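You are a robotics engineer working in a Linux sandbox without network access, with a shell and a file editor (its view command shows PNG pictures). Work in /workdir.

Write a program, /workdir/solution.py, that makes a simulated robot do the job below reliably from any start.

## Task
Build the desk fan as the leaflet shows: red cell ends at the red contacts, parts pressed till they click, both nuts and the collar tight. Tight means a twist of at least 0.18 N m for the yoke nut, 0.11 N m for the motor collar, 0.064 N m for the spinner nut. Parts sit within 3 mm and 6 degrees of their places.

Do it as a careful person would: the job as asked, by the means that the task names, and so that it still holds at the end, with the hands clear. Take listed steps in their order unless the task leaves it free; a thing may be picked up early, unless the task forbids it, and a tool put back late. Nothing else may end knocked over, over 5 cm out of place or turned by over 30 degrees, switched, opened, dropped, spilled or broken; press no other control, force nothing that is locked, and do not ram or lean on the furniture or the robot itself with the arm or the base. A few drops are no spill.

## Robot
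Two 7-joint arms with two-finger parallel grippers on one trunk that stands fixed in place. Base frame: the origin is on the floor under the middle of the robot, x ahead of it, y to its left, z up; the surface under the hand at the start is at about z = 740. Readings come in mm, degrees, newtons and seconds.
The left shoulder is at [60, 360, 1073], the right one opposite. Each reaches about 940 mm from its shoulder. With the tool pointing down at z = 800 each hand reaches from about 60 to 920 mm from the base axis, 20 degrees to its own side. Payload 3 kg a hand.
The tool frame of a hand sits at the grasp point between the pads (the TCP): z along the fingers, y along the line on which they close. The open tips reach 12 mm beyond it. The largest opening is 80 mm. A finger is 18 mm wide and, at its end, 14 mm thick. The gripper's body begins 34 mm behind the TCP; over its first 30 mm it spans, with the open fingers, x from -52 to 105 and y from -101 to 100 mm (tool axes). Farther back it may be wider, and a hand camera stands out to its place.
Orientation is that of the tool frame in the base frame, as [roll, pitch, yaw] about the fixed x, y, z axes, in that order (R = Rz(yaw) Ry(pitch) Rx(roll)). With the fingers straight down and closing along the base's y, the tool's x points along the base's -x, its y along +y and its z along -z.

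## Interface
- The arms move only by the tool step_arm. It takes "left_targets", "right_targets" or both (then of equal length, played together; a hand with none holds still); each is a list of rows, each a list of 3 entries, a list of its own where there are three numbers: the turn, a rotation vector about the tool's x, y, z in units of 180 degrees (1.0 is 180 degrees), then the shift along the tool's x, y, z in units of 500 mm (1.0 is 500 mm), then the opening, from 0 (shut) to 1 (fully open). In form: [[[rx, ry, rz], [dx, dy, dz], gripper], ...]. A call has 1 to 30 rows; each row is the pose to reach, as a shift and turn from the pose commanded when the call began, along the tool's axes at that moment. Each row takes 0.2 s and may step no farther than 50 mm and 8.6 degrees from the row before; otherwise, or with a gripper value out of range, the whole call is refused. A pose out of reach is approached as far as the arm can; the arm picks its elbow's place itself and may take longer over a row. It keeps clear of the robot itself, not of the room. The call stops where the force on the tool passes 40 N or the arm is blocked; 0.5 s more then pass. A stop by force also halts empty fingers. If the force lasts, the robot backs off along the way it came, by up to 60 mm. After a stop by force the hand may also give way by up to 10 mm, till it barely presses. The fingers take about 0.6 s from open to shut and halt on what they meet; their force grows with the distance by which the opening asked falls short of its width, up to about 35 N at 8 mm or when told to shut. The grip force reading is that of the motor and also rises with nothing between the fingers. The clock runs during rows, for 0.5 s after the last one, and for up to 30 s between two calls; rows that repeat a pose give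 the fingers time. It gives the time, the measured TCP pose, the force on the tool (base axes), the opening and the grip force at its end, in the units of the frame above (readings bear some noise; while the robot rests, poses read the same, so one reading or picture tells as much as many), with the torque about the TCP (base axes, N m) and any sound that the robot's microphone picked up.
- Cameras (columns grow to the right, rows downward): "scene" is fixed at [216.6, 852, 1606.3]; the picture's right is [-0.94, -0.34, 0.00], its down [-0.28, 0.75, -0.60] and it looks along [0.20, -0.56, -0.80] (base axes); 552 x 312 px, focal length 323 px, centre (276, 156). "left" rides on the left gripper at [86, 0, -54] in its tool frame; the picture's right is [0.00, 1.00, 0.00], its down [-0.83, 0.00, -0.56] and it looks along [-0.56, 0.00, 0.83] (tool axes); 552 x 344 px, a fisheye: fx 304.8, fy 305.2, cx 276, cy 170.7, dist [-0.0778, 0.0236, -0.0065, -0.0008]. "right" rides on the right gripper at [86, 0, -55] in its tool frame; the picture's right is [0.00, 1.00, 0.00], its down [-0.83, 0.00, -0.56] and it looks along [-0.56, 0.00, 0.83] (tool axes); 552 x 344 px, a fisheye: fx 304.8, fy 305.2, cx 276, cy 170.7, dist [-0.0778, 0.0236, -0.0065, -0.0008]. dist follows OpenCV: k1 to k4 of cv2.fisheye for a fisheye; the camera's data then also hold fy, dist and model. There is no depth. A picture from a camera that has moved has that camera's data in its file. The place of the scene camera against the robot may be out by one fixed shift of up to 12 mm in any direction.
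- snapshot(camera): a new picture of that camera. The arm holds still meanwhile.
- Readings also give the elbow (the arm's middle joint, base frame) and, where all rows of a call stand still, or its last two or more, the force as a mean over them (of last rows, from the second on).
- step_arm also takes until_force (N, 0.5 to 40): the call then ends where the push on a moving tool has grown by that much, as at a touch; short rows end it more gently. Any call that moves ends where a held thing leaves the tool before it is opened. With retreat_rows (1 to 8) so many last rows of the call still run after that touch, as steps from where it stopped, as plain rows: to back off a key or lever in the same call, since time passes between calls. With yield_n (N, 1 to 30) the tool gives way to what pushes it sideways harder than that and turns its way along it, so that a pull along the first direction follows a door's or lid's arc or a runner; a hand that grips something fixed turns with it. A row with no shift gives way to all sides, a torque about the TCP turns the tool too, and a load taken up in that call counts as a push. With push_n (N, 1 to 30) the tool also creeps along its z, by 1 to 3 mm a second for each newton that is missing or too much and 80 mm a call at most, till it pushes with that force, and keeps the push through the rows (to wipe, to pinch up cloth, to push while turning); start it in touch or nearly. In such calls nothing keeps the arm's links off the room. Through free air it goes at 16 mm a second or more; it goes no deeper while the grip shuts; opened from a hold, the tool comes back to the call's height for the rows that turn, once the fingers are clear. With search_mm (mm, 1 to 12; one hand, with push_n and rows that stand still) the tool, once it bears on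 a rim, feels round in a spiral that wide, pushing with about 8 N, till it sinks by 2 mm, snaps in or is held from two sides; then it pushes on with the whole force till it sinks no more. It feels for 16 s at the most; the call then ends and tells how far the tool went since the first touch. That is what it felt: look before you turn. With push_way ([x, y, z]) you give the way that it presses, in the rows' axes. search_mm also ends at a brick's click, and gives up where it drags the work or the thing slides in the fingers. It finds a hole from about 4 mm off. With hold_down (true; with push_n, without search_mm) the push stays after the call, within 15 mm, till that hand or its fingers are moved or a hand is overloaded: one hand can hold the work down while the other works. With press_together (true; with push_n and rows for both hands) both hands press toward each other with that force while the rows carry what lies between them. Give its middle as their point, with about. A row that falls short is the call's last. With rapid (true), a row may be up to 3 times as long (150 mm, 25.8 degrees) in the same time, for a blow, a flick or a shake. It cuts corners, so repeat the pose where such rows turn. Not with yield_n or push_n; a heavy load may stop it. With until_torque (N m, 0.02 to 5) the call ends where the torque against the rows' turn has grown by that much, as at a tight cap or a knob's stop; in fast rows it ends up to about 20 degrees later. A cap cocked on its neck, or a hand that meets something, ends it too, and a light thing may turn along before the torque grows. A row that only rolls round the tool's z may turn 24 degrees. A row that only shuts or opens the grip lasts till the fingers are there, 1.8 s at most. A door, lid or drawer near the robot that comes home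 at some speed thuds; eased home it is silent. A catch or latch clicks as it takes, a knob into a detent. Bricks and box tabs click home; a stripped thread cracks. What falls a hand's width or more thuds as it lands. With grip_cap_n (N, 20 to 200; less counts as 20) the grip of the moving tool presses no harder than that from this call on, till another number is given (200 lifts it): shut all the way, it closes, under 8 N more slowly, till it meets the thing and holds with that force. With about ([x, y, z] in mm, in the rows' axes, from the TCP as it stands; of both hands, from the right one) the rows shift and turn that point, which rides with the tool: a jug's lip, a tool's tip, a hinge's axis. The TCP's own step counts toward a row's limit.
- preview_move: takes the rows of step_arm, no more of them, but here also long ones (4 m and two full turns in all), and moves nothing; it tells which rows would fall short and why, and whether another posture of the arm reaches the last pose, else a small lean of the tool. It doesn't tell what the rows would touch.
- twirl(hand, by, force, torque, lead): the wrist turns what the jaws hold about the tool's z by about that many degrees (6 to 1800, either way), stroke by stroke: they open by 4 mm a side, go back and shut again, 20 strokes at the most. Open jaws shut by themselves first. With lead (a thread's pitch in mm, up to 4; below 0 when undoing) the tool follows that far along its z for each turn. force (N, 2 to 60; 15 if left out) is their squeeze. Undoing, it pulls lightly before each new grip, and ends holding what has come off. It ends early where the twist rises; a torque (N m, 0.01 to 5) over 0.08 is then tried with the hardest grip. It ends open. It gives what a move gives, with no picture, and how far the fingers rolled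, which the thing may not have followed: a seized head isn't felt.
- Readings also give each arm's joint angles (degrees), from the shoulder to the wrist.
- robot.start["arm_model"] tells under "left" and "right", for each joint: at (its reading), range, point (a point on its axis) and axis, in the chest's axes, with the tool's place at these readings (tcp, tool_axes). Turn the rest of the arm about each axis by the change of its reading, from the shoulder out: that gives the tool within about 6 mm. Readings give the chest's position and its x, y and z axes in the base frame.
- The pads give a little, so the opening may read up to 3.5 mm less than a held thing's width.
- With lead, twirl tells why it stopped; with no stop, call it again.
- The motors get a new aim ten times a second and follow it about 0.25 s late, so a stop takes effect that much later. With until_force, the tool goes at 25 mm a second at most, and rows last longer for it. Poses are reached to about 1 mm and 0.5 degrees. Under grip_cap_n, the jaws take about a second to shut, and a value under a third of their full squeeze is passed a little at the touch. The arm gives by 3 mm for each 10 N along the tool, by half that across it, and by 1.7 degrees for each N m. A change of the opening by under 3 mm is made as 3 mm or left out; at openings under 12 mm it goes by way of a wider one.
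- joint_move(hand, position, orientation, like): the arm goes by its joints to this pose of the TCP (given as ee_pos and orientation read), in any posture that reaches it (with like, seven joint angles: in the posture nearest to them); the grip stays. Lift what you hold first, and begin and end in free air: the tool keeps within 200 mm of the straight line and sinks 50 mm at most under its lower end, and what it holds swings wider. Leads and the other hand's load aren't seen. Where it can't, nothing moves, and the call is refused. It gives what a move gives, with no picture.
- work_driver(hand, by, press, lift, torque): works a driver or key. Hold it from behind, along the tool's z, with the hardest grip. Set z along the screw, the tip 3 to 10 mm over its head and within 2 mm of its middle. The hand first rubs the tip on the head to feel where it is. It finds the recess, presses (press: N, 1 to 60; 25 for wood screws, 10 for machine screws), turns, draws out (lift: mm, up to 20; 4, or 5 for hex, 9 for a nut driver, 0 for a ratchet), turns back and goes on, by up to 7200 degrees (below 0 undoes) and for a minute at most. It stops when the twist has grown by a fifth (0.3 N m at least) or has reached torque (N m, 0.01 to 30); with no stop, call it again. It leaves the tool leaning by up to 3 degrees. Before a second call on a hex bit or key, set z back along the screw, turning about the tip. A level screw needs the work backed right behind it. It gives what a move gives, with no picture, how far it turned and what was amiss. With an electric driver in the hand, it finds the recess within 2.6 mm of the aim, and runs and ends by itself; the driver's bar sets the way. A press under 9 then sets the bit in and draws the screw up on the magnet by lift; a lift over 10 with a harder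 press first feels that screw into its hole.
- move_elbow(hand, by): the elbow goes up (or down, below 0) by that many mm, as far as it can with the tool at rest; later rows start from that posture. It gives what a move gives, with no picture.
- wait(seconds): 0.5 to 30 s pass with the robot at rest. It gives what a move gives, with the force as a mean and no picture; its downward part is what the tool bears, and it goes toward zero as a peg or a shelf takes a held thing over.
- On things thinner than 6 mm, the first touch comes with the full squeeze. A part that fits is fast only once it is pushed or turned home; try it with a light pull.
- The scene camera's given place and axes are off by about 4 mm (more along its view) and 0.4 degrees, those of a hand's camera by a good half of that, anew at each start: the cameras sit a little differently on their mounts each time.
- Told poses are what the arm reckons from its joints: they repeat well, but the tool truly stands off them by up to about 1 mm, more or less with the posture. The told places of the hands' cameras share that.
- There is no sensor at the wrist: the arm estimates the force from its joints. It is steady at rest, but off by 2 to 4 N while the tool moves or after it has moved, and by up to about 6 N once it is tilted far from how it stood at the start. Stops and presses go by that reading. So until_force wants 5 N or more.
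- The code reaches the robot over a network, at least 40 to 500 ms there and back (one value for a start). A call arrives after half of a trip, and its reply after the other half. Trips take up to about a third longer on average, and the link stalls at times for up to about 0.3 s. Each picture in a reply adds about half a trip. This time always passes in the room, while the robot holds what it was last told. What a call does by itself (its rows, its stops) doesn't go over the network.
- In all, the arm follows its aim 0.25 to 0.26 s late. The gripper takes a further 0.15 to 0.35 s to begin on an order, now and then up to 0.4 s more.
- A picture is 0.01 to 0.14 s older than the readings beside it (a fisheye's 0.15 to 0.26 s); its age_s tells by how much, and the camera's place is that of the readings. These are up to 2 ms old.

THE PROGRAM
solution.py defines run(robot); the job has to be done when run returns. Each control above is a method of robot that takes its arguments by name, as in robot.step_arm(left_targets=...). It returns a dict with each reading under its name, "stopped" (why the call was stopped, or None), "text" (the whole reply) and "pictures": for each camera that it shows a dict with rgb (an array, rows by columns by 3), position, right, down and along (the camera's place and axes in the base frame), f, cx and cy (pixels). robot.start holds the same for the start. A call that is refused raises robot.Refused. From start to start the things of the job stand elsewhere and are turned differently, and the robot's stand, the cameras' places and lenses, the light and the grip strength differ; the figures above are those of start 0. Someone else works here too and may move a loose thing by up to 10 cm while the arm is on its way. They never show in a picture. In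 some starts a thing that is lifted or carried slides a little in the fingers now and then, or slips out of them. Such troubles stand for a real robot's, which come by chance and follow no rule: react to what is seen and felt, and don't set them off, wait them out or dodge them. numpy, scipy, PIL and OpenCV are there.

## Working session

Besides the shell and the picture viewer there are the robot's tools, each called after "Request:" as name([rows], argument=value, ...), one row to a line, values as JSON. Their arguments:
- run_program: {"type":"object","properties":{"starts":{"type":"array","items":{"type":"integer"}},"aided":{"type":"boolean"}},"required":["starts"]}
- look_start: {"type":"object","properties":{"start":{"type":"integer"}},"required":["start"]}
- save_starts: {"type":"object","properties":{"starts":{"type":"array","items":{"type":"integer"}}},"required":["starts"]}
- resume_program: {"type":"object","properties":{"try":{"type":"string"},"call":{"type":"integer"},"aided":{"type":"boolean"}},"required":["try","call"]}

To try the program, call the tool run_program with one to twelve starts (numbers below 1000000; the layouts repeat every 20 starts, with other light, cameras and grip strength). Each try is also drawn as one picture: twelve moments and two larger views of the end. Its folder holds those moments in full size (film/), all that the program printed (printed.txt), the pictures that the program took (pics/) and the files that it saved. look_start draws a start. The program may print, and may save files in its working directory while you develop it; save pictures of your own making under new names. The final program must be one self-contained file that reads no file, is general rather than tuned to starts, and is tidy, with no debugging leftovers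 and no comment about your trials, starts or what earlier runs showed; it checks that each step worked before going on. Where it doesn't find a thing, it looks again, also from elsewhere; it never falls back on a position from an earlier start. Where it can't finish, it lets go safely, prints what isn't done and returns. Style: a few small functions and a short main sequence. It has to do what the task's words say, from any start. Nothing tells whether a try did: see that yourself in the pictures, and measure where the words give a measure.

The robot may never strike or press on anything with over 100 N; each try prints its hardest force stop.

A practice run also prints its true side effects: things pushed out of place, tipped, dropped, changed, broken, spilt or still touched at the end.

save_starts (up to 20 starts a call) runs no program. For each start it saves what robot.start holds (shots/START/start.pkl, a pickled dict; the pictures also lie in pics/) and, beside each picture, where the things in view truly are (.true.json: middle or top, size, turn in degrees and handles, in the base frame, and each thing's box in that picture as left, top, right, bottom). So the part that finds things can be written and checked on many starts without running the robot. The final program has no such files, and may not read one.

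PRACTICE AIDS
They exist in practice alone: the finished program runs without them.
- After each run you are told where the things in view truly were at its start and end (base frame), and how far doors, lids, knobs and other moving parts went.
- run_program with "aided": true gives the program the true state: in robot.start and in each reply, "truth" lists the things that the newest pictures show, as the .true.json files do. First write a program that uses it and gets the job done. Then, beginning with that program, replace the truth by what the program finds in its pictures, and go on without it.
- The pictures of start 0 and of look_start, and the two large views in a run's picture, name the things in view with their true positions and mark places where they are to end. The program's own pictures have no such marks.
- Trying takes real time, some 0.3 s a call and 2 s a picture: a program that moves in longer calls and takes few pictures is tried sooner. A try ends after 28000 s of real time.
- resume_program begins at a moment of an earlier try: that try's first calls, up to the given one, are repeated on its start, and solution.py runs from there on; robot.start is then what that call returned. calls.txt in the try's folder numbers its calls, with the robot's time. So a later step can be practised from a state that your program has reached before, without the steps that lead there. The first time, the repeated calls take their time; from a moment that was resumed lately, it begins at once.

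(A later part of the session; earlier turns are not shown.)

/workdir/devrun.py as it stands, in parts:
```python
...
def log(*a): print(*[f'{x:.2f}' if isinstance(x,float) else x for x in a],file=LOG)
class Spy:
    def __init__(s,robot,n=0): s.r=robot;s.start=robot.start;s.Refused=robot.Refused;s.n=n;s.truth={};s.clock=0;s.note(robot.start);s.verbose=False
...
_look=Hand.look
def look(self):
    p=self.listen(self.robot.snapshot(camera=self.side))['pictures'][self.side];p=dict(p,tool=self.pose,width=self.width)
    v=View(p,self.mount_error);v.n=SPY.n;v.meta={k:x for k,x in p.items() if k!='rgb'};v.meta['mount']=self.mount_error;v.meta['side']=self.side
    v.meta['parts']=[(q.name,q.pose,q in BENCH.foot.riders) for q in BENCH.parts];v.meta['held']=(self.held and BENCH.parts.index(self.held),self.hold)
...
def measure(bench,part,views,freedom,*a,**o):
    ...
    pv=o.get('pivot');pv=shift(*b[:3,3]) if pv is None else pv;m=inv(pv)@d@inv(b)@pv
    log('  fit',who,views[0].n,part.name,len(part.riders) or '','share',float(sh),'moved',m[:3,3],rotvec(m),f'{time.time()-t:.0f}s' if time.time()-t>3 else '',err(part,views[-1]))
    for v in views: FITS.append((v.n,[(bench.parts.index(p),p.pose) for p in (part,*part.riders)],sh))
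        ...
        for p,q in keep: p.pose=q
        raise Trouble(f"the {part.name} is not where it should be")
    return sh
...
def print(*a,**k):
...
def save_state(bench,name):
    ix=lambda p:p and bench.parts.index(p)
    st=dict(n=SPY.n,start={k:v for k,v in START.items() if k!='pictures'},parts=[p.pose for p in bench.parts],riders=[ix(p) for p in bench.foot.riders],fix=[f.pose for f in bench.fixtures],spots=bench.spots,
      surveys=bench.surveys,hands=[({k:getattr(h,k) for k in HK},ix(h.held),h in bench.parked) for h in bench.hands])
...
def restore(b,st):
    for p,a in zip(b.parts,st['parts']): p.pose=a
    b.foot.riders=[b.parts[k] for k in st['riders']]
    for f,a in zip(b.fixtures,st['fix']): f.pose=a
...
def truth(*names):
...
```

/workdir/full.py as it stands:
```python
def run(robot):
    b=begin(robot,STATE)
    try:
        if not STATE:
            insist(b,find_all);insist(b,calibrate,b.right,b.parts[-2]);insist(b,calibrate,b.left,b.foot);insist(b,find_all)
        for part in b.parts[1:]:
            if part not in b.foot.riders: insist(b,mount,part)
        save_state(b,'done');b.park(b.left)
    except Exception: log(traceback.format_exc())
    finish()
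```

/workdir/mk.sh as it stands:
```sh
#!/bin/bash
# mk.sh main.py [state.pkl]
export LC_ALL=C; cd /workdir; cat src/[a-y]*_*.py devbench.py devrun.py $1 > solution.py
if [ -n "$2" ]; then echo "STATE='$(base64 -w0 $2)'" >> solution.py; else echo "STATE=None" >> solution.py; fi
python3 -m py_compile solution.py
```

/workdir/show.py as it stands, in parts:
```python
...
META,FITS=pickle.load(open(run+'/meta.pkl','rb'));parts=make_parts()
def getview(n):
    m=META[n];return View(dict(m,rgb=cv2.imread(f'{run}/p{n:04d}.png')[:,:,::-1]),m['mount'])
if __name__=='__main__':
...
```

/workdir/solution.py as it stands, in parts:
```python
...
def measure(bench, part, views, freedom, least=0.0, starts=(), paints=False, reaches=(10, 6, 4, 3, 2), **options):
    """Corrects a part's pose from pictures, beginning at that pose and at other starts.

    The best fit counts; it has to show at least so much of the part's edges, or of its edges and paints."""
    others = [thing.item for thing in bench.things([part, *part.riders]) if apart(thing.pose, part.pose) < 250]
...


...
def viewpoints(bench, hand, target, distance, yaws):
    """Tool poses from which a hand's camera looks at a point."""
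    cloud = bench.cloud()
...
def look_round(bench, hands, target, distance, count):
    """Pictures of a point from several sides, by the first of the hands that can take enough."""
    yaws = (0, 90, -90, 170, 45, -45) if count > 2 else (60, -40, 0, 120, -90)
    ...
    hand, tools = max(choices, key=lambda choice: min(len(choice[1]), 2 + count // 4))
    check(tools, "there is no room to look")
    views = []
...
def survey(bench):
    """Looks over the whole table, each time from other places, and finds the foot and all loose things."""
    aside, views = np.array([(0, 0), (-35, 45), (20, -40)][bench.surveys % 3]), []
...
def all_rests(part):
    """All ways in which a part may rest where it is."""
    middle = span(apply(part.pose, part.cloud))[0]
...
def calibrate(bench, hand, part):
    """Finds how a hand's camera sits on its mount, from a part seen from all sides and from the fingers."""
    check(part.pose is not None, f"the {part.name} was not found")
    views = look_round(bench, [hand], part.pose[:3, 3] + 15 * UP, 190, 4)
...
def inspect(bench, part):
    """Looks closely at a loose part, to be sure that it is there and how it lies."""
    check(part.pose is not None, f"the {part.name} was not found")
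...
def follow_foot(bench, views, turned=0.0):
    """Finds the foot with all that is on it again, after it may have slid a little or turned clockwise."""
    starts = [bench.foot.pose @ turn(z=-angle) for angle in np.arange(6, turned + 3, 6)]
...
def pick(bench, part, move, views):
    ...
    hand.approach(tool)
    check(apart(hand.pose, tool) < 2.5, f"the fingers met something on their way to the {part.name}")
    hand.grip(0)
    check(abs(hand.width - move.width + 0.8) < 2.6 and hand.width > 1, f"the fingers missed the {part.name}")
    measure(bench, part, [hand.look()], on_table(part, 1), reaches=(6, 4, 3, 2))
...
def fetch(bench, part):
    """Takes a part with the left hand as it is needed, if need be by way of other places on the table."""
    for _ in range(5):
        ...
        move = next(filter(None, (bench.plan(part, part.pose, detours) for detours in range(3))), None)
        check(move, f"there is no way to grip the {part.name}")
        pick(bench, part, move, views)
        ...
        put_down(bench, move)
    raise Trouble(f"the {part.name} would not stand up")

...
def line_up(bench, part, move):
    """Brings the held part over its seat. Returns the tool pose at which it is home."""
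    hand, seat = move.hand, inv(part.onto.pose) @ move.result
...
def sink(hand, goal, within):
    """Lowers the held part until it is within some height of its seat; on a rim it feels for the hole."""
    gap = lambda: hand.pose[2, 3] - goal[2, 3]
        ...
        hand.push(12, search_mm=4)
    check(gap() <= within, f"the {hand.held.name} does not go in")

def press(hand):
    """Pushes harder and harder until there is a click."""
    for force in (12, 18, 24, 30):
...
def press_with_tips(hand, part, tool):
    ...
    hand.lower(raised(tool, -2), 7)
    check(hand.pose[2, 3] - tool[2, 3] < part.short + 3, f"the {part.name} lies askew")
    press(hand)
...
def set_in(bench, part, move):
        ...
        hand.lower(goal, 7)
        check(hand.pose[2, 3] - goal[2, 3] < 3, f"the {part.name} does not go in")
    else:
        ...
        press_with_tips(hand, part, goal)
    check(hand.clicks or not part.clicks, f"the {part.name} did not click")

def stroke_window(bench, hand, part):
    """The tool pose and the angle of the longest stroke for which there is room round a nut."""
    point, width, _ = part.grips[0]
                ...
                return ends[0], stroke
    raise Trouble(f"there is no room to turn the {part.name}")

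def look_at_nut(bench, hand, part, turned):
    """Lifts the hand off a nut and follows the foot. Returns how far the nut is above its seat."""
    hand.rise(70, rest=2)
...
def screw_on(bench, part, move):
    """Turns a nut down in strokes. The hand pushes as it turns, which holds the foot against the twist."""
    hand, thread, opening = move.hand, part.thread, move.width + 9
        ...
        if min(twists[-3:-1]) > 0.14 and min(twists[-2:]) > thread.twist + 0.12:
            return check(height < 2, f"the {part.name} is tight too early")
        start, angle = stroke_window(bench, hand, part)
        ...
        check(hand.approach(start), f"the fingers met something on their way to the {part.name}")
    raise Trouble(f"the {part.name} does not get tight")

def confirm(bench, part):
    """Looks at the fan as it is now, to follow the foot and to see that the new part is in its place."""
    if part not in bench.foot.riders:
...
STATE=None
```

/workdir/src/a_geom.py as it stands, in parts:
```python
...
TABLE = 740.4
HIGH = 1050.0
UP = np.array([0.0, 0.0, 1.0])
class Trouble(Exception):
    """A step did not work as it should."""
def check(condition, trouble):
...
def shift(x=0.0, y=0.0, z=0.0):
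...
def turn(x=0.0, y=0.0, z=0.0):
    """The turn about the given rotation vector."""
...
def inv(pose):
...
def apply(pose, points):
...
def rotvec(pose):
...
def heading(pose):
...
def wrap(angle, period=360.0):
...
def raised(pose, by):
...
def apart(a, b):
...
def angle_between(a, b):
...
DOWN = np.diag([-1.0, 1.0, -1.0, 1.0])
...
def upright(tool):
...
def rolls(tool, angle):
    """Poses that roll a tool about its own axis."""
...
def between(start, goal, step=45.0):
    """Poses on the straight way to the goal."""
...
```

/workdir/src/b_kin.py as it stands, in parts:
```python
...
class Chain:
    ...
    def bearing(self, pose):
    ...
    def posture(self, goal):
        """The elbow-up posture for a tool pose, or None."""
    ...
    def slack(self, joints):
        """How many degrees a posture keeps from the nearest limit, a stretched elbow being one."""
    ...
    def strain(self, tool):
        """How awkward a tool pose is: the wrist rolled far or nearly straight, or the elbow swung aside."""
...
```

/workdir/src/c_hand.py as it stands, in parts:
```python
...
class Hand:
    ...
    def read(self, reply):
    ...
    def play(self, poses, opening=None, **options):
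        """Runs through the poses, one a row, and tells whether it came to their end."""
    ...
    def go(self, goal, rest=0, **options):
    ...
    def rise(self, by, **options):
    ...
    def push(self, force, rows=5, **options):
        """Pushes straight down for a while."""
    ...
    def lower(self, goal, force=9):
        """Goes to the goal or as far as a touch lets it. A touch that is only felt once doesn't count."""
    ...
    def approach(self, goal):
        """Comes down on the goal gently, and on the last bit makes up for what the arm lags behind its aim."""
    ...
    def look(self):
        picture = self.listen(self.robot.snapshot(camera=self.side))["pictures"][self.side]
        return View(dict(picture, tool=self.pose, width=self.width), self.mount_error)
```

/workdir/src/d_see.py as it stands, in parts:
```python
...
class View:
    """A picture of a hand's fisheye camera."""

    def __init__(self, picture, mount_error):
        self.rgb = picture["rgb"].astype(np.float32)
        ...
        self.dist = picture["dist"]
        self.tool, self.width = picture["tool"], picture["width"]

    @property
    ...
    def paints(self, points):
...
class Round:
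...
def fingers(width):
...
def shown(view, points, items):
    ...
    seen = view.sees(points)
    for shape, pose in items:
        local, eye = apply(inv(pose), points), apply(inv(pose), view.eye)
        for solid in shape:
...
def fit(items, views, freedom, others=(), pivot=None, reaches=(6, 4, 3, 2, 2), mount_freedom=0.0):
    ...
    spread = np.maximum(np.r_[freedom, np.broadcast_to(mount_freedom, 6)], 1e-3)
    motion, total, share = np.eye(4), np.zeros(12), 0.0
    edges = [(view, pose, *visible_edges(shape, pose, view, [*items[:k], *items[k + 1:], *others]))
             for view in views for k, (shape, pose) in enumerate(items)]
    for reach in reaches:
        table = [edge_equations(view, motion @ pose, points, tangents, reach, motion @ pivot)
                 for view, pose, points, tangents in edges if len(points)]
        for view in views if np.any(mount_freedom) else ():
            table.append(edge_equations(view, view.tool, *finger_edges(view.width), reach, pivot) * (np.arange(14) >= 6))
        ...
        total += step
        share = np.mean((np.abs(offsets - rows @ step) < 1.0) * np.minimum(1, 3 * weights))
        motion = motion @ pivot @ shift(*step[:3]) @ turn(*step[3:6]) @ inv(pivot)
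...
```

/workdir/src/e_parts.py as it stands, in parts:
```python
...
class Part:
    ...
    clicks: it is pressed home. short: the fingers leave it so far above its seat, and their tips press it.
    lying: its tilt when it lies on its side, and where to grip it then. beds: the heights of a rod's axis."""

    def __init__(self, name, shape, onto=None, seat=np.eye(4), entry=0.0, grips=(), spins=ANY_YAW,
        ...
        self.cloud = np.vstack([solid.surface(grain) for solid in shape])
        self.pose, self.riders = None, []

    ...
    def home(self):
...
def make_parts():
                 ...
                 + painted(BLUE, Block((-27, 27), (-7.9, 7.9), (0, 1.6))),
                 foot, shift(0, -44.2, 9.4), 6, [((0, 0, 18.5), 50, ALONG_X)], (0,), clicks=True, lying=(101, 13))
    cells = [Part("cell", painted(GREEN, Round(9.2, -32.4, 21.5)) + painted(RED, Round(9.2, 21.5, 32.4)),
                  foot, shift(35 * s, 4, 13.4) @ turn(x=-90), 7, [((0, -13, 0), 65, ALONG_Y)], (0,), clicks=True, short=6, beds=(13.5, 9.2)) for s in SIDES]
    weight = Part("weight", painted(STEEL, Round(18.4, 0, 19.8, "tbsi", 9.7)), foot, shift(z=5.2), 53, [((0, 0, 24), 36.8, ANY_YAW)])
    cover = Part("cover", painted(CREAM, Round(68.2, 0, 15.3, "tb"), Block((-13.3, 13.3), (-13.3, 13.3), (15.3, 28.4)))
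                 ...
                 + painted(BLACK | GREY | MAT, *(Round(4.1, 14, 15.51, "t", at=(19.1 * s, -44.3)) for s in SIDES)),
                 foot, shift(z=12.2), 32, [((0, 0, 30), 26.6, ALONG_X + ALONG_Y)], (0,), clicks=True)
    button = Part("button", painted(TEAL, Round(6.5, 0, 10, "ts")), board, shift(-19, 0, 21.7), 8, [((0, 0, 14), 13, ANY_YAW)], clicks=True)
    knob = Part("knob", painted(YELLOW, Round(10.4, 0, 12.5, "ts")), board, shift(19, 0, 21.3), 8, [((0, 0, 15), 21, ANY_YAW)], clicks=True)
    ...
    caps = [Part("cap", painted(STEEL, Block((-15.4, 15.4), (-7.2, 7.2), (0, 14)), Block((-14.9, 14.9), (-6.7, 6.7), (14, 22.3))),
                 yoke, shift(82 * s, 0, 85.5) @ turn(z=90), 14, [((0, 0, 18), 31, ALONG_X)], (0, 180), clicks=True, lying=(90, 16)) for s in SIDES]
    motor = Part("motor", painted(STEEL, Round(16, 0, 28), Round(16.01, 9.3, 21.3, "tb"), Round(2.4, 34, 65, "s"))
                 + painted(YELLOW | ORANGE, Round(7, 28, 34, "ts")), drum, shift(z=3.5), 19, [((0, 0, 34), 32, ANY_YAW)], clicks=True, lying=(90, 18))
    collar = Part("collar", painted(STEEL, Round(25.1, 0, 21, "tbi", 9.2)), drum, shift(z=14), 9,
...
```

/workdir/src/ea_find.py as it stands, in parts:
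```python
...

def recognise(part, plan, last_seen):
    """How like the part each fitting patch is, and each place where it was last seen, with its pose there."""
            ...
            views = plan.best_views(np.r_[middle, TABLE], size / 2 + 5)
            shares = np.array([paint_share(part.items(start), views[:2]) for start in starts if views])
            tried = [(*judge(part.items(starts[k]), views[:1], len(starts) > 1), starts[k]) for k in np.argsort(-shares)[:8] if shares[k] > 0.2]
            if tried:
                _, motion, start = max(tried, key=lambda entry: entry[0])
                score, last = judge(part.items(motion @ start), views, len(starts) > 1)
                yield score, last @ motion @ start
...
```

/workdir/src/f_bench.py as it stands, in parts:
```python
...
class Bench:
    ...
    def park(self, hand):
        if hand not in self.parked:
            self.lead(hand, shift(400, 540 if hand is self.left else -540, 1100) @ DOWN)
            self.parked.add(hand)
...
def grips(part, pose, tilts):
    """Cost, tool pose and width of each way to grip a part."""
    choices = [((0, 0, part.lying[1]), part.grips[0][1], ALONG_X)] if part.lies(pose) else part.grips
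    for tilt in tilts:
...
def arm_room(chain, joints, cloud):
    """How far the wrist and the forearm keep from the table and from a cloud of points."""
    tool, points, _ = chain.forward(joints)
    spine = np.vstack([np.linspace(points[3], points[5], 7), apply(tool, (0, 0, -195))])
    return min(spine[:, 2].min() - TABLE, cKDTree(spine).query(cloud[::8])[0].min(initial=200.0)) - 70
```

View /workdir/v/a.png

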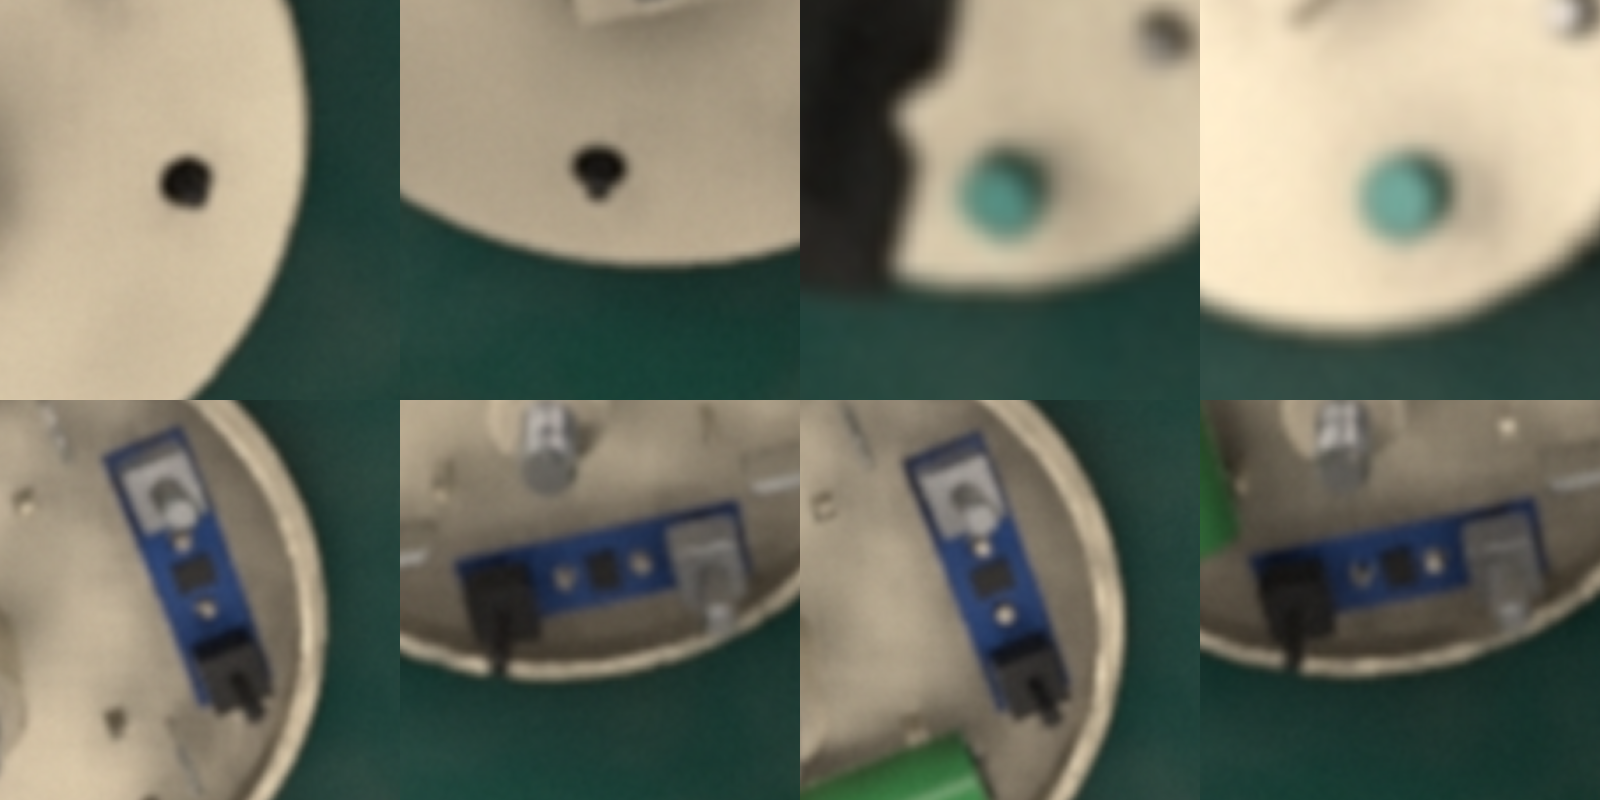

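```bash
cd /workdir; cat > det2.py <<'E'
# det2.py RUN_START first_view_index [part]: offline survey
from show import *
import time
ns=sorted(META);i=int(sys.argv[2]);ns=[n for n in ns if n>=i and META[n]['tool'][2,3]>1040][:12];views=[getview(n) for n in ns]
t=time.time();plan=Plan(views);lf=find_leaflet(plan);plan.area=plan.bound(lf)
im=np.zeros(plan.grid.shape[:2]+(3,))
for p,c in ((MAT,(20,60,50)),(TEAL,(0,200,200)),(GREEN,(0,255,0)),(BLUE,(0,0,255)),(RED,(255,0,0)),(YELLOW,(255,255,0)),(ORANGE,(255,128,0)),(CREAM,(255,245,220)),(GREY,(128,128,128))): im+=plan.share(p)[...,None]*c
im[~plan.area]*=.5
if len(sys.argv)>3:
    part=[p for p in parts if p.name==sys.argv[3]][0]
    for s,P in recognise(part,plan,[]): print(round(s,2),P[:3,3],round(heading(P)))
    for pts in plan.patches(part.shape[0].paint): print('patch',span(pts))
    cv2.imwrite('v/a.png',cv2.resize(im.transpose(1,0,2)[::-1,::-1,::-1],None,fx=2,fy=2))
else:
    f=identify(parts,plan);print([(p.name,P[:2,3].round()) for p,P in f.items()],'missing',[p.name for p in parts if p not in f],time.time()-t)
E
python3 det2.py 29_46 0 yoke; python3 det2.py 29_55 0 yoke
```

```text
0.08 [350.51 -29.61 740.4 ] 93
0.1 [305.29 598.56 740.4 ] 130
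patch (array([348.92, -26.13]), 126.22319030761719)
patch (array([320.71, 123.57]), 12.93645191192627)
patch (array([309.01, 596.49]), 211.66265869140625)
0.09 [307.02 -83.97 740.4 ] 74
0.16 [327.5  597.01 740.4 ] 103
patch (array([ 250., -402.]), 16.000200271606445)
patch (array([ 205., -359.]), 18.110971450805664)
patch (array([310.  , -71.85]), 125.36870574951172)
patch (array([241., 124.]), 15.620699882507324)
patch (array([347., 497.]), 15.231746673583984)
patch (array([322., 603.]), 180.2777557373047)[ WARN:0@5.069] global loadsave.cpp:1063 imwrite_ Unsupported depth image for selected encoder is fallbacked to CV_8U.
[ WARN:0@4.980] global loadsave.cpp:1063 imwrite_ Unsupported depth image for selected encoder is fallbacked to CV_8U.
```

```bash
cd /workdir; python3 - <<'E' 2>/dev/null
import sys;sys.argv=['x','29_55']
exec(open('/workdir/show.py').read().split("if __name__")[0])
a=cv2.imread('v/a.png')[:,:,::-1];a=cv2.resize(a,(552,344))
sheet([a]+[getview(n).rgb.astype(np.uint8) for n in (16,18,22,24,26)],3,'v/a.png')
E
```

```text
(no output)
```

View /workdir/v/a.png

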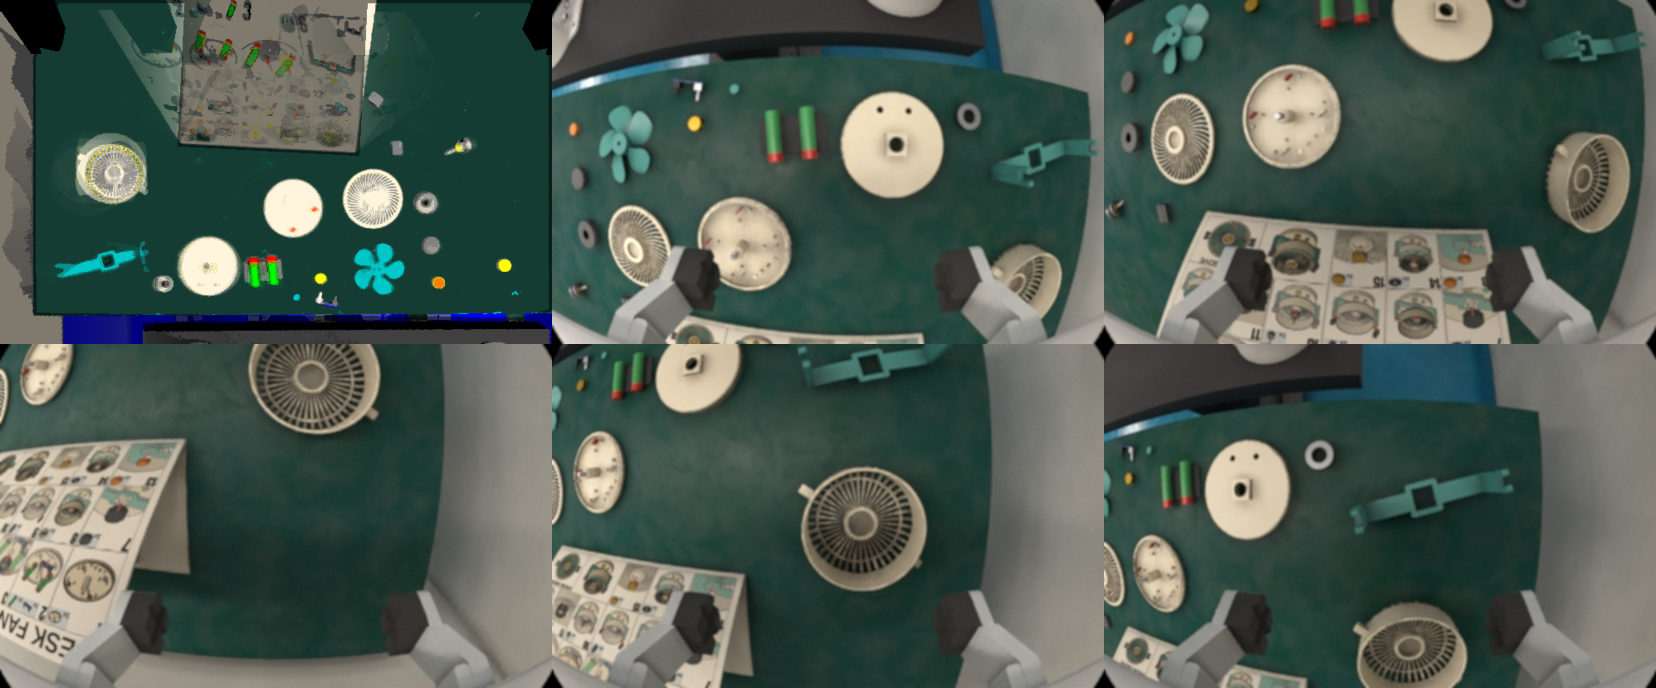

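```bash
cd /workdir; python3 - <<'E'
import re
def sub(f,a,b,n=1):
    s=open('src/'+f).read();assert s.count(a)>=1,(f,a);open('src/'+f,'w').write(s.replace(a,b) if n==0 else s.replace(a,b,n))
sub('ea_find.py','''def recognise(part, plan, last_seen):''','''def likeliest(part, poses, views, count):
    """The poses at which a part shows its paints best."""
    shares = np.array([paint_share(part.items(pose), views[:2]) for pose in poses if views])
    return [poses[k] for k in np.argsort(-shares)[:count] if shares[k] > 0.2]


def recognise(part, plan, last_seen):''')
sub('ea_find.py','''            shares = np.array([paint_share(part.items(start), views[:2]) for start in starts if views])
            tried = [(*judge(part.items(starts[k]), views[:1], len(starts) > 1), starts[k]) for k in np.argsort(-shares)[:8] if shares[k] > 0.2]
''','''            if part.cloud[:, 2].max() > 66:
                smear = range(-27, 28, 9)
                starts = [shift(x, y) @ start for start in likeliest(part, starts, views, 3) for x in smear for y in smear]
            tried = [(*judge(part.items(start), views[:1], len(rests) > 1), start) for start in likeliest(part, starts, views, 8)]
''')
sub('ea_find.py','score, last = judge(part.items(motion @ start), views, len(starts) > 1)','score, last = judge(part.items(motion @ start), views, len(rests) > 1)')
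# park further aside, keep off the other arm's base
sub('f_bench.py','shift(400, 540 if hand is self.left else -540, 1100) @ DOWN','shift(*hand.chain.shoulder[:2], 1100) @ turn(z=55 if hand is self.left else -55) @ shift(400) @ DOWN')
sub('f_bench.py','''    return min(spine[:, 2].min() - TABLE, cKDTree(spine).query(cloud[::8])[0].min(initial=200.0)) - 70''','''    other_arm = np.linalg.norm(spine[:, :2] - chain.shoulder[:2] * [1, -1], axis=1).min() - 160
    return min(spine[:, 2].min() - TABLE, other_arm, cKDTree(spine).query(cloud[::8])[0].min(initial=200.0)) - 70''')
sub('f_bench.py','keep from the table and from a cloud','keep from the table, the other arm and a cloud')
sub('f_bench.py','choices = [((0, 0, part.lying[1]), part.grips[0][1], ALONG_X)]','choices = [((0, 0, part.lying[1]), part.lying[2], ALONG_X)]')
sub('e_parts.py','lying=(101, 13)','lying=(101, 13, 53.6)')
sub('e_parts.py','lying=(90, 16)','lying=(90, 16, 31)')
sub('e_parts.py','lying=(90, 18)','lying=(90, 18, 32)')
sub('e_parts.py','lying: its tilt when it lies on its side, and where to grip it then.','lying: its tilt when it lies on its side, and the height and width of the grip then.\n   ')
sub('e_parts.py','Round(6.5, 0, 10, "ts")','Round(6.5, 0, 8.2, "ts")')
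sub('e_parts.py','self.pose, self.riders = None, []','self.pose, self.riders, self.fast = None, [], False')
sub('e_parts.py','shift(0, -44.2, 9.4)','shift(0, -44.1, 9.2)')
sub('e_parts.py','foot, shift(z=5.2)','foot, shift(z=4.6)')
sub('e_parts.py','foot, shift(z=12.2)','foot, shift(z=11.9)')
E
cat > src/g_work.py <<'E'


# ---------------------------------------------------------------- looking

def measure(bench, part, views, freedom, least=0.0, starts=(), paints=False, reaches=(10, 6, 4, 3, 2), **options):
    """Corrects a part's pose from pictures, beginning at that pose and at other starts.

    The best fit counts; it has to show at least so much of the part's edges, or of its edges and paints."""
    others = [thing.item for thing in bench.things([part, *part.riders]) if apart(thing.pose, part.pose) < 250]
    others += [(hand.held.shape, hand.pose @ hand.hold) for hand in bench.hands if hand.held not in (None, part)]
    fits = []
    for start in (part.pose, *starts):
        motion, share = fit(part.items(start), views, freedom, others, reaches=reaches, **options)
        fits.append((share * (paint_share(part.items(motion @ start), views, others) if paints else 1), motion @ start))
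    score, pose = max(fits, key=lambda entry: entry[0])
    check(score >= least, f"the {part.name} is not where it should be")
    part.move_to(pose)
    return score


def on_table(part, spread, lift=0.0):
    """The freedom of a part that slides and turns on the table. With lift, several views also tell its height."""
    return spread, spread, lift, 0, 0, spread * (len(part.rests()) > 1)


def viewpoints(bench, hand, target, distance, yaws):
    """Tool poses from which a hand's camera looks at a point."""
    cloud = bench.cloud()
    for yaw in yaws:
        for tilt in (10, 25, -10, 40):
            tool = turn(z=hand.chain.bearing(shift(*target)) - hand.chain.sense * yaw) @ turn(y=tilt) @ DOWN
            tool = shift(*(target - apply(tool, CAMERA + distance * GAZE))) @ tool
            if bench.can_stand(hand, raised(tool, -25), 80, cloud):
                yield tool
                break


def look_round(bench, hands, target, distance, count):
    """Pictures of a point from several sides, by the first of the hands that can take enough."""
    yaws = (0, 90, -90, 170, 45, -45) if count > 2 else (60, -40, 0, 120, -90)
    choices = [(hand, list(islice(viewpoints(bench, hand, target, far, yaws), count))) for far in (distance, distance + 50) for hand in hands]
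    hand, tools = max(choices, key=lambda choice: min(len(choice[1]), 2 + count // 4))
    check(tools, "there is no room to look")
    views = []
    for tool in sorted(tools, key=lambda tool: hand.chain.posture(tool)[6]):
        bench.travel(hand, tool, 80)
        views.append(hand.look())
    return views


def survey(bench):
    """Looks over the whole table, each time from other places, and finds the foot and all loose things."""
    aside, views = np.array([(0, 0), (-35, 45), (20, -40)][bench.surveys % 3]), []
    bench.surveys += 1
    for hand, rows in ((bench.right, (-260, 0)), (bench.left, (250, 520))):
        for y, way in zip(rows, (1, -1)):
            for x, tilt in ((370, 30), (520, 25), (670, 18))[::way]:
                tool = shift(*(x, y) + aside, HIGH) @ turn(y=tilt) @ DOWN
                if hand.chain.slack(hand.chain.posture(tool)) > 3:
                    bench.travel(hand, tool, 80)
                    views.append(hand.look())
    plan = Plan(views)
    bench.leaflet.pose = find_leaflet(plan)
    plan.area = plan.bound(bench.leaflet.pose)
    bench.spots = plan.grid[::12, ::12][ndimage.binary_erosion(plan.area, iterations=30)[::12, ::12]][:, :2]
    found = identify([part for part in bench.parts if part not in bench.foot.riders], plan)
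    for part, pose in found.items():
        part.move_to(pose)
    cells = [pose for part, pose in found.items() if part.beds]
    if len(cells) == 2 and apart(*cells) < 50:
        bench.tray.pose = shift(*(cells[0] + cells[1])[:2, 3] / 2, TABLE) @ turn(z=heading(cells[0]))


def all_rests(part):
    """All ways in which a part may rest where it is."""
    middle = span(apply(part.pose, part.cloud))[0]
    return [shift(*(middle - span(apply(rest, part.cloud))[0])) @ rest for rest in part.rests()]


def calibrate(bench, hand, part):
    """Finds how a hand's camera sits on its mount, from a part seen from all sides and from the fingers."""
    check(part.pose is not None, f"the {part.name} was not found")
    views = look_round(bench, [hand], part.pose[:3, 3] + 15 * UP, 190, 4)
    loose = 2.5, 2.5, 2.5, 0.3, 0.3, 0.3
    measure(bench, part, views, on_table(part, 5), mount_freedom=loose, reaches=(16, 12, 8))
    measure(bench, part, views[::2], on_table(part, 3), starts=all_rests(part), paints=True)
    measure(bench, part, views, on_table(part, 3), 0.7, mount_freedom=loose, reaches=(8, 6, 4, 3, 2, 2))
    hand.mount_error = inv(views[0].told) @ views[0].pose


def inspect(bench, part):
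    """Looks closely at a loose part, to be sure that it is there and how it lies."""
    check(part.pose is not None, f"the {part.name} was not found")
    views = look_round(bench, bench.hands, apply(part.pose, part.cloud).mean(0), 130 + np.ptp(part.cloud, axis=0).max() / 2, 3 if part.lying else 2)
    measure(bench, part, views, on_table(part, 5), 0.3, all_rests(part), paints=True, reaches=(14, 9, 5, 3, 2))
    measure(bench, part, views, on_table(part, 1, 0.5), reaches=(4, 3, 2))


def follow_foot(bench, views, turned=0.0):
    """Finds the foot with all that is on it again, after it may have slid a little or turned clockwise."""
    starts = [bench.foot.pose @ turn(z=-angle) for angle in np.arange(6, turned + 3, 6)]
    measure(bench, bench.foot, views, on_table(bench.foot, 3, 0.5 * (len(views) > 1)), 0.4, starts, reaches=(12, 8, 5, 3, 2))


# ---------------------------------------------------------------- taking and putting down

def pick(bench, part, move):
    hand, grip = move.hand, inv(part.pose) @ move.pick
    bench.travel(hand, raised(move.pick, 55), move.width + 2 * GAP)
    from_above = hand.look()
    measure(bench, part, [from_above], on_table(part, 2), 0.25, paints=True)
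    tool = part.pose @ grip
    hand.approach(tool)
    check(apart(hand.pose, tool) < 2.5, f"the fingers met something on their way to the {part.name}")
    measure(bench, part, [from_above, hand.look()], on_table(part, 1, 0.5), reaches=(5, 3, 2))
    hand.grip(0)
    check(abs(hand.width - move.width + 0.8) < 2.6 and hand.width > 1, f"the fingers missed the {part.name}")
    measure(bench, part, [hand.look()], on_table(part, 1), reaches=(6, 4, 3, 2))
    hand.held, hand.hold, hand.held_width = part, inv(hand.pose) @ part.pose, hand.width
    hand.way_back = move._replace(place=hand.pose, result=part.pose, home=False)
    hand.rise(30)


def release(hand):
    hand.held = None
    hand.go(hand.eased())
    hand.grip(max(hand.width + 7, 14))
    hand.rise(40)


def put_down(bench, move):
    hand, part = move.hand, move.hand.held
    bench.travel(hand, raised(move.place, 25))
    hand.approach(move.place)
    part.pose = move.result
    release(hand)


def fetch(bench, part):
    """Takes a part with the left hand as it is needed, if need be by way of other places on the table."""
    for _ in range(5):
        inspect(bench, part)
        move = next(filter(None, (bench.plan(part, part.pose, detours) for detours in range(3))), None)
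        check(move, f"there is no way to grip the {part.name}")
        pick(bench, part, move)
        if move.home:
            return move
        put_down(bench, move)
    raise Trouble(f"the {part.name} would not stand up")


# ---------------------------------------------------------------- mounting

def line_up(bench, part, move):
    """Brings the held part over its seat. Returns the tool pose at which it is home."""
    hand, seat, views = move.hand, inv(part.onto.pose) @ move.result, []
    for height in (65, 15):
        bench.travel(hand, raised(move.place, part.entry + height))
        views.append(hand.look())
    part.pose = hand.pose @ hand.hold
    measure(bench, part, views[1:], (0.1, 0.2, 0.5, 0.1, 0.25, 0.1), 0.3, pivot=hand.pose)
    hand.hold = inv(hand.pose) @ part.pose
    measure(bench, bench.foot, views, (0.5, 0.5, 0.2, 0, 0, 0.1), 0.25, reaches=(5, 3, 2))
    goal = part.onto.pose @ seat @ inv(hand.hold)
    hand.approach(raised(goal, part.entry + 2))
    return goal


def sink(hand, goal, within):
    """Lowers the held part until it is within some height of its seat; on a rim it feels for the hole."""
    gap = lambda: hand.pose[2, 3] - goal[2, 3]
    hand.lower(raised(goal, -3), 7)
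    for _ in range(4):
        before = gap()
        if gap() > within:
            hand.push(10)
        if before - gap() < 0.8:
            break
    if gap() > within:
        hand.push(12, search_mm=4)
    check(gap() <= within, f"the {hand.held.name} does not go in")


def press(hand):
    """Pushes harder and harder until there is a click."""
    for force in (12, 18, 24, 30):
        if not hand.clicks:
            hand.push(force)


def set_in(bench, part, move):
    """Sets the held part on its seat, or on the start of its thread, and presses it home if the fingers can."""
    hand = move.hand
    goal = line_up(bench, part, move)
    hand.clicks = 0
    if part.short:
        hand.lower(goal, 7)
        check(hand.pose[2, 3] - goal[2, 3] < 3, f"the {part.name} does not go in")
    elif part.thread:
        sink(hand, raised(goal, part.thread.length), 2.5)
    else:
        sink(hand, goal, 3.5 if part.clicks else 2)
        if part.clicks:
            press(hand)
    log('  gap', part.name, hand.pose[2, 3] - goal[2, 3], (hand.pose - goal)[:2, 3], hand.force, hand.clicks)
    part.pose, part.fast = raised(goal @ hand.hold, -part.short), hand.clicks > 0
    bench.foot.riders.append(part)
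    release(hand)


def press_with_tips(bench, part):
    """Presses a part home with the shut fingers."""
    hand, cloud = bench.left, bench.cloud([part])
    spot = shift(*part.home[:2, 3], apply(part.pose, part.cloud)[:, 2].max() + 12)
    tools = [spot @ turn(z=heading(part.pose) + yaw) @ turn(y=tilt) @ DOWN for tilt in TILTS[:3] for yaw in ANY_YAW]
    tools.sort(key=lambda tool: hand.chain.strain(tool) + 3 * angle_between(tool, upright(tool)) + angle_between(tool, hand.pose) / 10)
    tool = next((tool for tool in tools if bench.can_stand(hand, tool, 0, cloud)), None)
    check(tool is not None, f"there is no room to press the {part.name}")
    bench.travel(hand, raised(tool, part.short + 15), 0)
    hand.clicks = 0
    hand.lower(raised(tool, -2), 7)
    check(hand.pose[2, 3] - tool[2, 3] < part.short + 5, f"the {part.name} lies askew")
    press(hand)
    log('  tips', part.name, hand.pose[2, 3] - tool[2, 3], hand.force, hand.clicks)
    part.fast = hand.clicks > 0 or hand.pose[2, 3] - tool[2, 3] < 2
    hand.rise(50)
    check(part.fast, f"the {part.name} did not click")


def stroke_window(bench, hand, part):
    """The tool pose and the angle of the longest stroke for which there is room round a nut."""
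    point, width, _ = part.grips[0]
    cloud, angles = bench.cloud([part]), np.arange(0, 360, 2)
    tools = [part.home @ shift(*point) @ DOWN @ turn(z=angle) for angle in angles]
    free = np.array([comes_down(raised(tool, -1.5), width + 9, cloud) for tool in tools])
    for stroke in (70, 46, 26, 22):
        room_for = ndimage.minimum_filter1d(free, stroke // 2 + 4, mode="wrap")
        middles = [tools[k] for k in np.flatnonzero(room_for & np.roll(room_for, 1) | room_for & (stroke < 26))]
        middles = [tool for tool in middles if hand.chain.strain(tool) < np.inf]
        for middle in sorted(middles, key=hand.chain.strain):
            ends = [middle @ turn(z=side * stroke / 2) for side in SIDES]
            if all(bench.can_stand(hand, end, width + 9, cloud) for end in ends):
                return ends[0], stroke
    raise Trouble(f"there is no room to turn the {part.name}")


def look_at_nut(bench, hand, part, turned):
    """Lifts the hand off a nut and follows the foot. Returns how far the nut is above its seat."""
    hand.rise(70, rest=2)
    view = hand.look()
    follow_foot(bench, [view], turned)
    measure(bench, part, [view], (0, 0, 2, 0, 0, 0), reaches=(6, 4, 3, 2))
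    return part.pose[2, 3] - part.home[2, 3]


def tighten(bench, part):
    """Turns a nut down in strokes. The hand pushes as it turns, which holds the foot against the twist."""
    hand, thread, width = bench.left, part.thread, part.grips[0][1]
    opening, readings, twists, start = width + 9, [], [0.0], None
    for count in range(1, 200):
        if start is None:
            start, angle = stroke_window(bench, hand, part)
            bench.travel(hand, raised(start, 70), opening)
            check(hand.approach(start), f"the fingers met something on their way to the {part.name}")
        firm = twists[-1] > 0.14
        turned = min(angle, 26) if firm else angle
        hand.play([hand.aim] * (5 if firm else 3) + rolls(hand.aim, turned), 0, push_n=thread.push if firm else 6)
        check(abs(hand.width - width) < 4, f"the fingers missed the {part.name}")
        readings.append(hand.torque[2])
        twists.append(readings[-1] - np.median(readings))
        log('  stroke', count, angle, 'firm' * firm, 'Tz', readings[-1], twists[-1], 'z', hand.pose[2, 3] - start[2, 3], hand.force, hand.width)
        eased = hand.eased()
        if twists[-1] <= 0.14 and count % 6:
            back = rolls(eased, -turned)
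            hand.play([eased] * 2 + back + between(back[-1], start), [0] + [opening] * (len(back) + 1 + len(between(back[-1], start))))
            continue
        hand.play([eased] * 2, [0, opening])
        height, start = look_at_nut(bench, hand, part, turned if twists[-1] > 0.14 else 0), None
        log('  height', height); truth(part.name, 'foot')
        if min(twists[-3:-1]) > 0.14 and min(twists[-2:]) > thread.twist + 0.12:
            part.fast = True
            return check(height < 2, f"the {part.name} is tight too early")
        check(count * angle < 1.5 * thread.turns * 360 + 200, f"the {part.name} does not get tight")


def confirm(bench, part):
    """Looks at the fan as it is now, to follow the foot and to see that the new part is in its place."""
    top = max(apply(thing.pose, thing.cloud)[:, 2].max() for thing in (bench.foot, *bench.foot.riders))
    views = look_round(bench, [bench.left], np.r_[bench.foot.pose[:2, 3], top - 25], 185, 2)
    follow_foot(bench, views)
    measure(bench, part, views, (0.5, 0.5, 1, 0, 0, 1.0 * (part.spins != ANY_YAW)), paints=True, reaches=(5, 3, 2))
    log('  seat', part.name, (inv(part.onto.pose) @ part.pose)[:3, 3], (inv(part.home) @ part.pose)[:3, 3], round(wrap(heading(inv(part.home) @ part.pose), 180), 1))


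def mount(bench, part):
    if part not in bench.foot.riders:
        set_in(bench, part, fetch(bench, part))
    if part.thread and not part.fast:
        tighten(bench, part)
    if part.clicks and not part.fast:
        press_with_tips(bench, part)
    confirm(bench, part)
E
python3 - <<'E'
def sub(f,a,b,n=1):
    s=open(f).read();assert s.count(a)>=1,(f,a);open(f,'w').write(s.replace(a,b,n))
# the held part hides things in each view from where that view's hand stands
sub('/workdir/src/d_see.py','''        self.tool, self.width = picture["tool"], picture["width"]
''','''        self.tool, self.width, self.load = picture["tool"], picture["width"], picture.get("load")
''')
sub('/workdir/src/d_see.py','''    for shape, pose in items:
        local, eye = apply(inv(pose), points)''','''    for shape, pose in [*items, *([view.load] if view.load else [])]:
        local, eye = apply(inv(pose), points)''')
sub('/workdir/src/d_see.py','''        table = [edge_equations(view, motion @ pose, points, tangents, reach, motion @ pivot)
                 for view, pose, points, tangents in edges if len(points)]
''','''        table = [edge_equations(view, motion @ pose, points, tangents, reach, motion @ pivot)
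                 for view, pose, points, tangents in edges if len(points)]
''')
sub('/workdir/src/d_see.py','''    motion, total, share = np.eye(4), np.zeros(12), 0.0
''','''    motion, total, share = np.eye(4), np.zeros(12), np.nan
''')
E
sed -i 's/picture\["width"\], picture.get("load")/picture["width"], None/' src/d_see.py
```

```text
(no output)
```

```bash
cd /workdir; cat > sub.py <<'E'
def sub(f,a,b,n=1):
    f=f if f.startswith(('/','dev','full','show')) else '/workdir/src/'+f
    s=open(f).read();assert s.count(a)>=1,(f,a);open(f,'w').write(s.replace(a,b) if n==0 else s.replace(a,b,n))
E
python3 - <<'E'
from sub import sub
sub('d_see.py','np.zeros(12), np.nan','np.zeros(12), 0.5')
sub('d_see.py','share = np.mean((np.abs(offsets - rows @ step) < 1.0) * np.minimum(1, 3 * weights))','share = (2 + np.sum((np.abs(offsets - rows @ step) < 1.0) * np.minimum(1, 3 * weights))) / (4 + len(weights))')
sub('d_see.py','''    def __init__(self, picture, mount_error):''','''    def __init__(self, picture, mount_error, load=()):''')
sub('d_see.py','''picture["width"], None''','''picture["width"], load''')
sub('d_see.py','''[*items, *([view.load] if view.load else [])]''','''[*items, *view.load]''')
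sub('d_see.py','''A picture of a hand's fisheye camera.''','''A picture of a hand's fisheye camera. load: the shape and pose of what the hand holds, if anything.''')
sub('c_hand.py','''width=self.width), self.mount_error)''','''width=self.width), self.mount_error, self.load())''')
sub('c_hand.py','''    def look(self):''','''    def load(self):
        return [(self.held.shape, self.pose @ self.hold)] if self.held else []

    def look(self):''')
sub('g_work.py','''    others += [(hand.held.shape, hand.pose @ hand.hold) for hand in bench.hands if hand.held not in (None, part)]
''','')
sub('g_work.py','(0.5, 0.5, 0.2, 0, 0, 0.1), 0.25,','(0.5, 0.5, 0.2, 0, 0, 0.1), 0.15,')
sub('devrun.py','View(p,self.mount_error);','View(p,self.mount_error,self.load());')
sub('devrun.py','''parts=[p.pose for p in bench.parts],''','''parts=[p.pose for p in bench.parts],fast=[p.fast for p in bench.parts],''')
sub('devrun.py','''    b.foot.riders=[b''','''    for p,a in zip(b.parts,st['fast']): p.fast=a
    b.foot.riders=[b''')
sub('devrun.py','''rotvec(m),f'{time''','''rotvec(m),f'z{part.rested(d)[2,3]-d[2,3]:+.1f}' if freedom[2] and who in('pick','inspect','follow_foot','line_up') and part is not bench.left.held else '',f'{time''')
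sub('show.py',"""m['mount'])""","""m['mount'],[(parts[m['held'][0]].shape,m['tool']@m['held'][1])] if m['held'][0] else [])""")
sub('full.py','''def run(robot):
''','''def probe(robot):
    r=robot.step_arm(left_targets=[[[0,0,0],[0,0,0],0]]*5,push_n=12,search_mm=4,push_way=[-0.27,0,0.96]);log(r['text'][-900:],r.get('heard'))
    for f in (12,24):
        r=robot.step_arm(left_targets=[[[0,0,0],[0,0,0],0]]*5,push_n=f,push_way=[-0.27,0,0.96]);log(r['left_ee_pos'],r.get('heard'))
    r=robot.step_arm(left_targets=[[[0,0,0],[0.27*k/100,0,-0.96*k/100],0] for k in (1,2,3,4,4,4)]);log(r['left_ee_pos'],r.get('heard'),r['left_ft_force'])
    r=robot.snapshot(camera='left');log([(t['name'],t['centre'],t['tilt']) for t in r['truth']])
def run(robot):
    if robot.start['clock']>100 and not STATE: return probe(robot)
''')
sub('full.py','''        if not STATE:''','''        if not STATE:''')
sub('full.py','''if part not in b.foot.riders: insist''','''if part not in b.foot.riders or (part.thread or part.clicks) and not part.fast: insist''')
E
python3 det2.py 29_46 0 yoke 2>/dev/null| head -3; python3 det2.py 29_55 0 2>/dev/null; ./mk.sh full.py
```

```text
0.08 [343.25 -50.11 740.4 ] 80
0.45 [317.2 576.9 740.4] 136
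patch (array([348.92, -26.13]), 126.22319030761719)
[('foot', array([457., 133.])), ('board', array([225.,  52.])), ('cell', array([304., 228.])), ('cell', array([308., 184.])), ('weight', array([276., 444.])), ('cover', array([318., 337.])), ('button', array([243., 124.])), ('knob', array([286.,  67.])), ('yoke', array([331., 577.])), ('yoke nut', array([ 366., -197.])), ('drum', array([539., 563.])), ('cap', array([725., -73.])), ('cap', array([ 601., -105.])), ('motor', array([ 610., -291.])), ('collar', array([ 468., -185.])), ('rotor', array([310., -69.])), ('spinner nut', array([ 277., -220.])), ('guard', array([480., -60.])), ('badge', array([ 318., -374.]))] missing [] 33.681530237197876
```

Request:
resume_program(try="029_start55", call=367, aided=true)

```text
start 55: the program ran to its end; ended at 697 s after 5 calls; force stops 0; side effects: desk button is still touched; picture: runs/030_start55/film.png
truly, at the start (base frame, mm): desk fan foot middle [458.0, 132.0, 769.0], turned 133.0 degrees; steel weight middle [279.0, 443.0, 750.0], turned -61.0 degrees; teal yoke middle [334.0, 576.0, 789.0], turned 105.0 degrees; teal rotor middle [314.0, -73.0, 752.0], turned -107.0 degrees; green cell middle [306.0, 225.0, 754.0], turned -85.0 degrees; green cell middle [309.0, 181.0, 754.0], turned -85.0 degrees; control board middle [239.0, 49.0, 746.0], turned 78.0 degrees; foot cover middle [320.0, 335.0, 755.0], turned -90.0 degrees; speed knob middle [289.0, 66.0, 746.0], turned 105.0 degrees; yoke nut middle [368.0, -200.0, 749.0], turned -96.0 degrees; fan drum middle [542.0, 561.0, 774.0], turned -123.0 degrees; pivot cap middle [719.0, -67.0, 747.0], turned 143.0 degrees; pivot cap middle [602.0, -118.0, 747.0], turned 94.0 degrees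; fan motor middle [599.0, -262.0, 756.0], turned 114.0 degrees; motor collar middle [469.0, -187.0, 750.0], turned -76.0 degrees; spinner nut middle [277.0, -219.0, 746.0], turned 175.0 degrees
truly, at the end (base frame, mm): desk fan foot middle [456.0, 131.0, 769.0], turned 134.0 degrees; teal yoke middle [334.0, 576.0, 789.0], turned 105.0 degrees; teal rotor middle [314.0, -73.0, 752.0], turned -107.0 degrees; control board middle [488.0, 161.0, 764.0], turned 134.0 degrees; foot cover middle [456.0, 131.0, 767.0], turned 134.0 degrees; teal button middle [501.0, 148.0, 787.0], turned -159.0 degrees; speed knob middle [289.0, 66.0, 746.0], turned 105.0 degrees; yoke nut middle [368.0, -200.0, 749.0], turned -96.0 degrees; pivot cap middle [719.0, -67.0, 747.0], turned 143.0 degrees; pivot cap middle [602.0, -118.0, 747.0], turned 94.0 degrees; fan motor middle [599.0, -262.0, 756.0], turned 114.0 degrees; motor collar middle [469.0, -187.0, 750.0], turned -76.0 degrees; spinner nut middle [277.0, -219.0, 746.0], turned 175.0 degrees; fan guard middle [480.0, -60.0, 752.0], turned -93.0 degrees; hub cap middle [319.0, -378.0, 746.0], turned 126.0 degrees; leaflet middle [702.0, 187.0, 873.0], turned -93.0 degrees
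```

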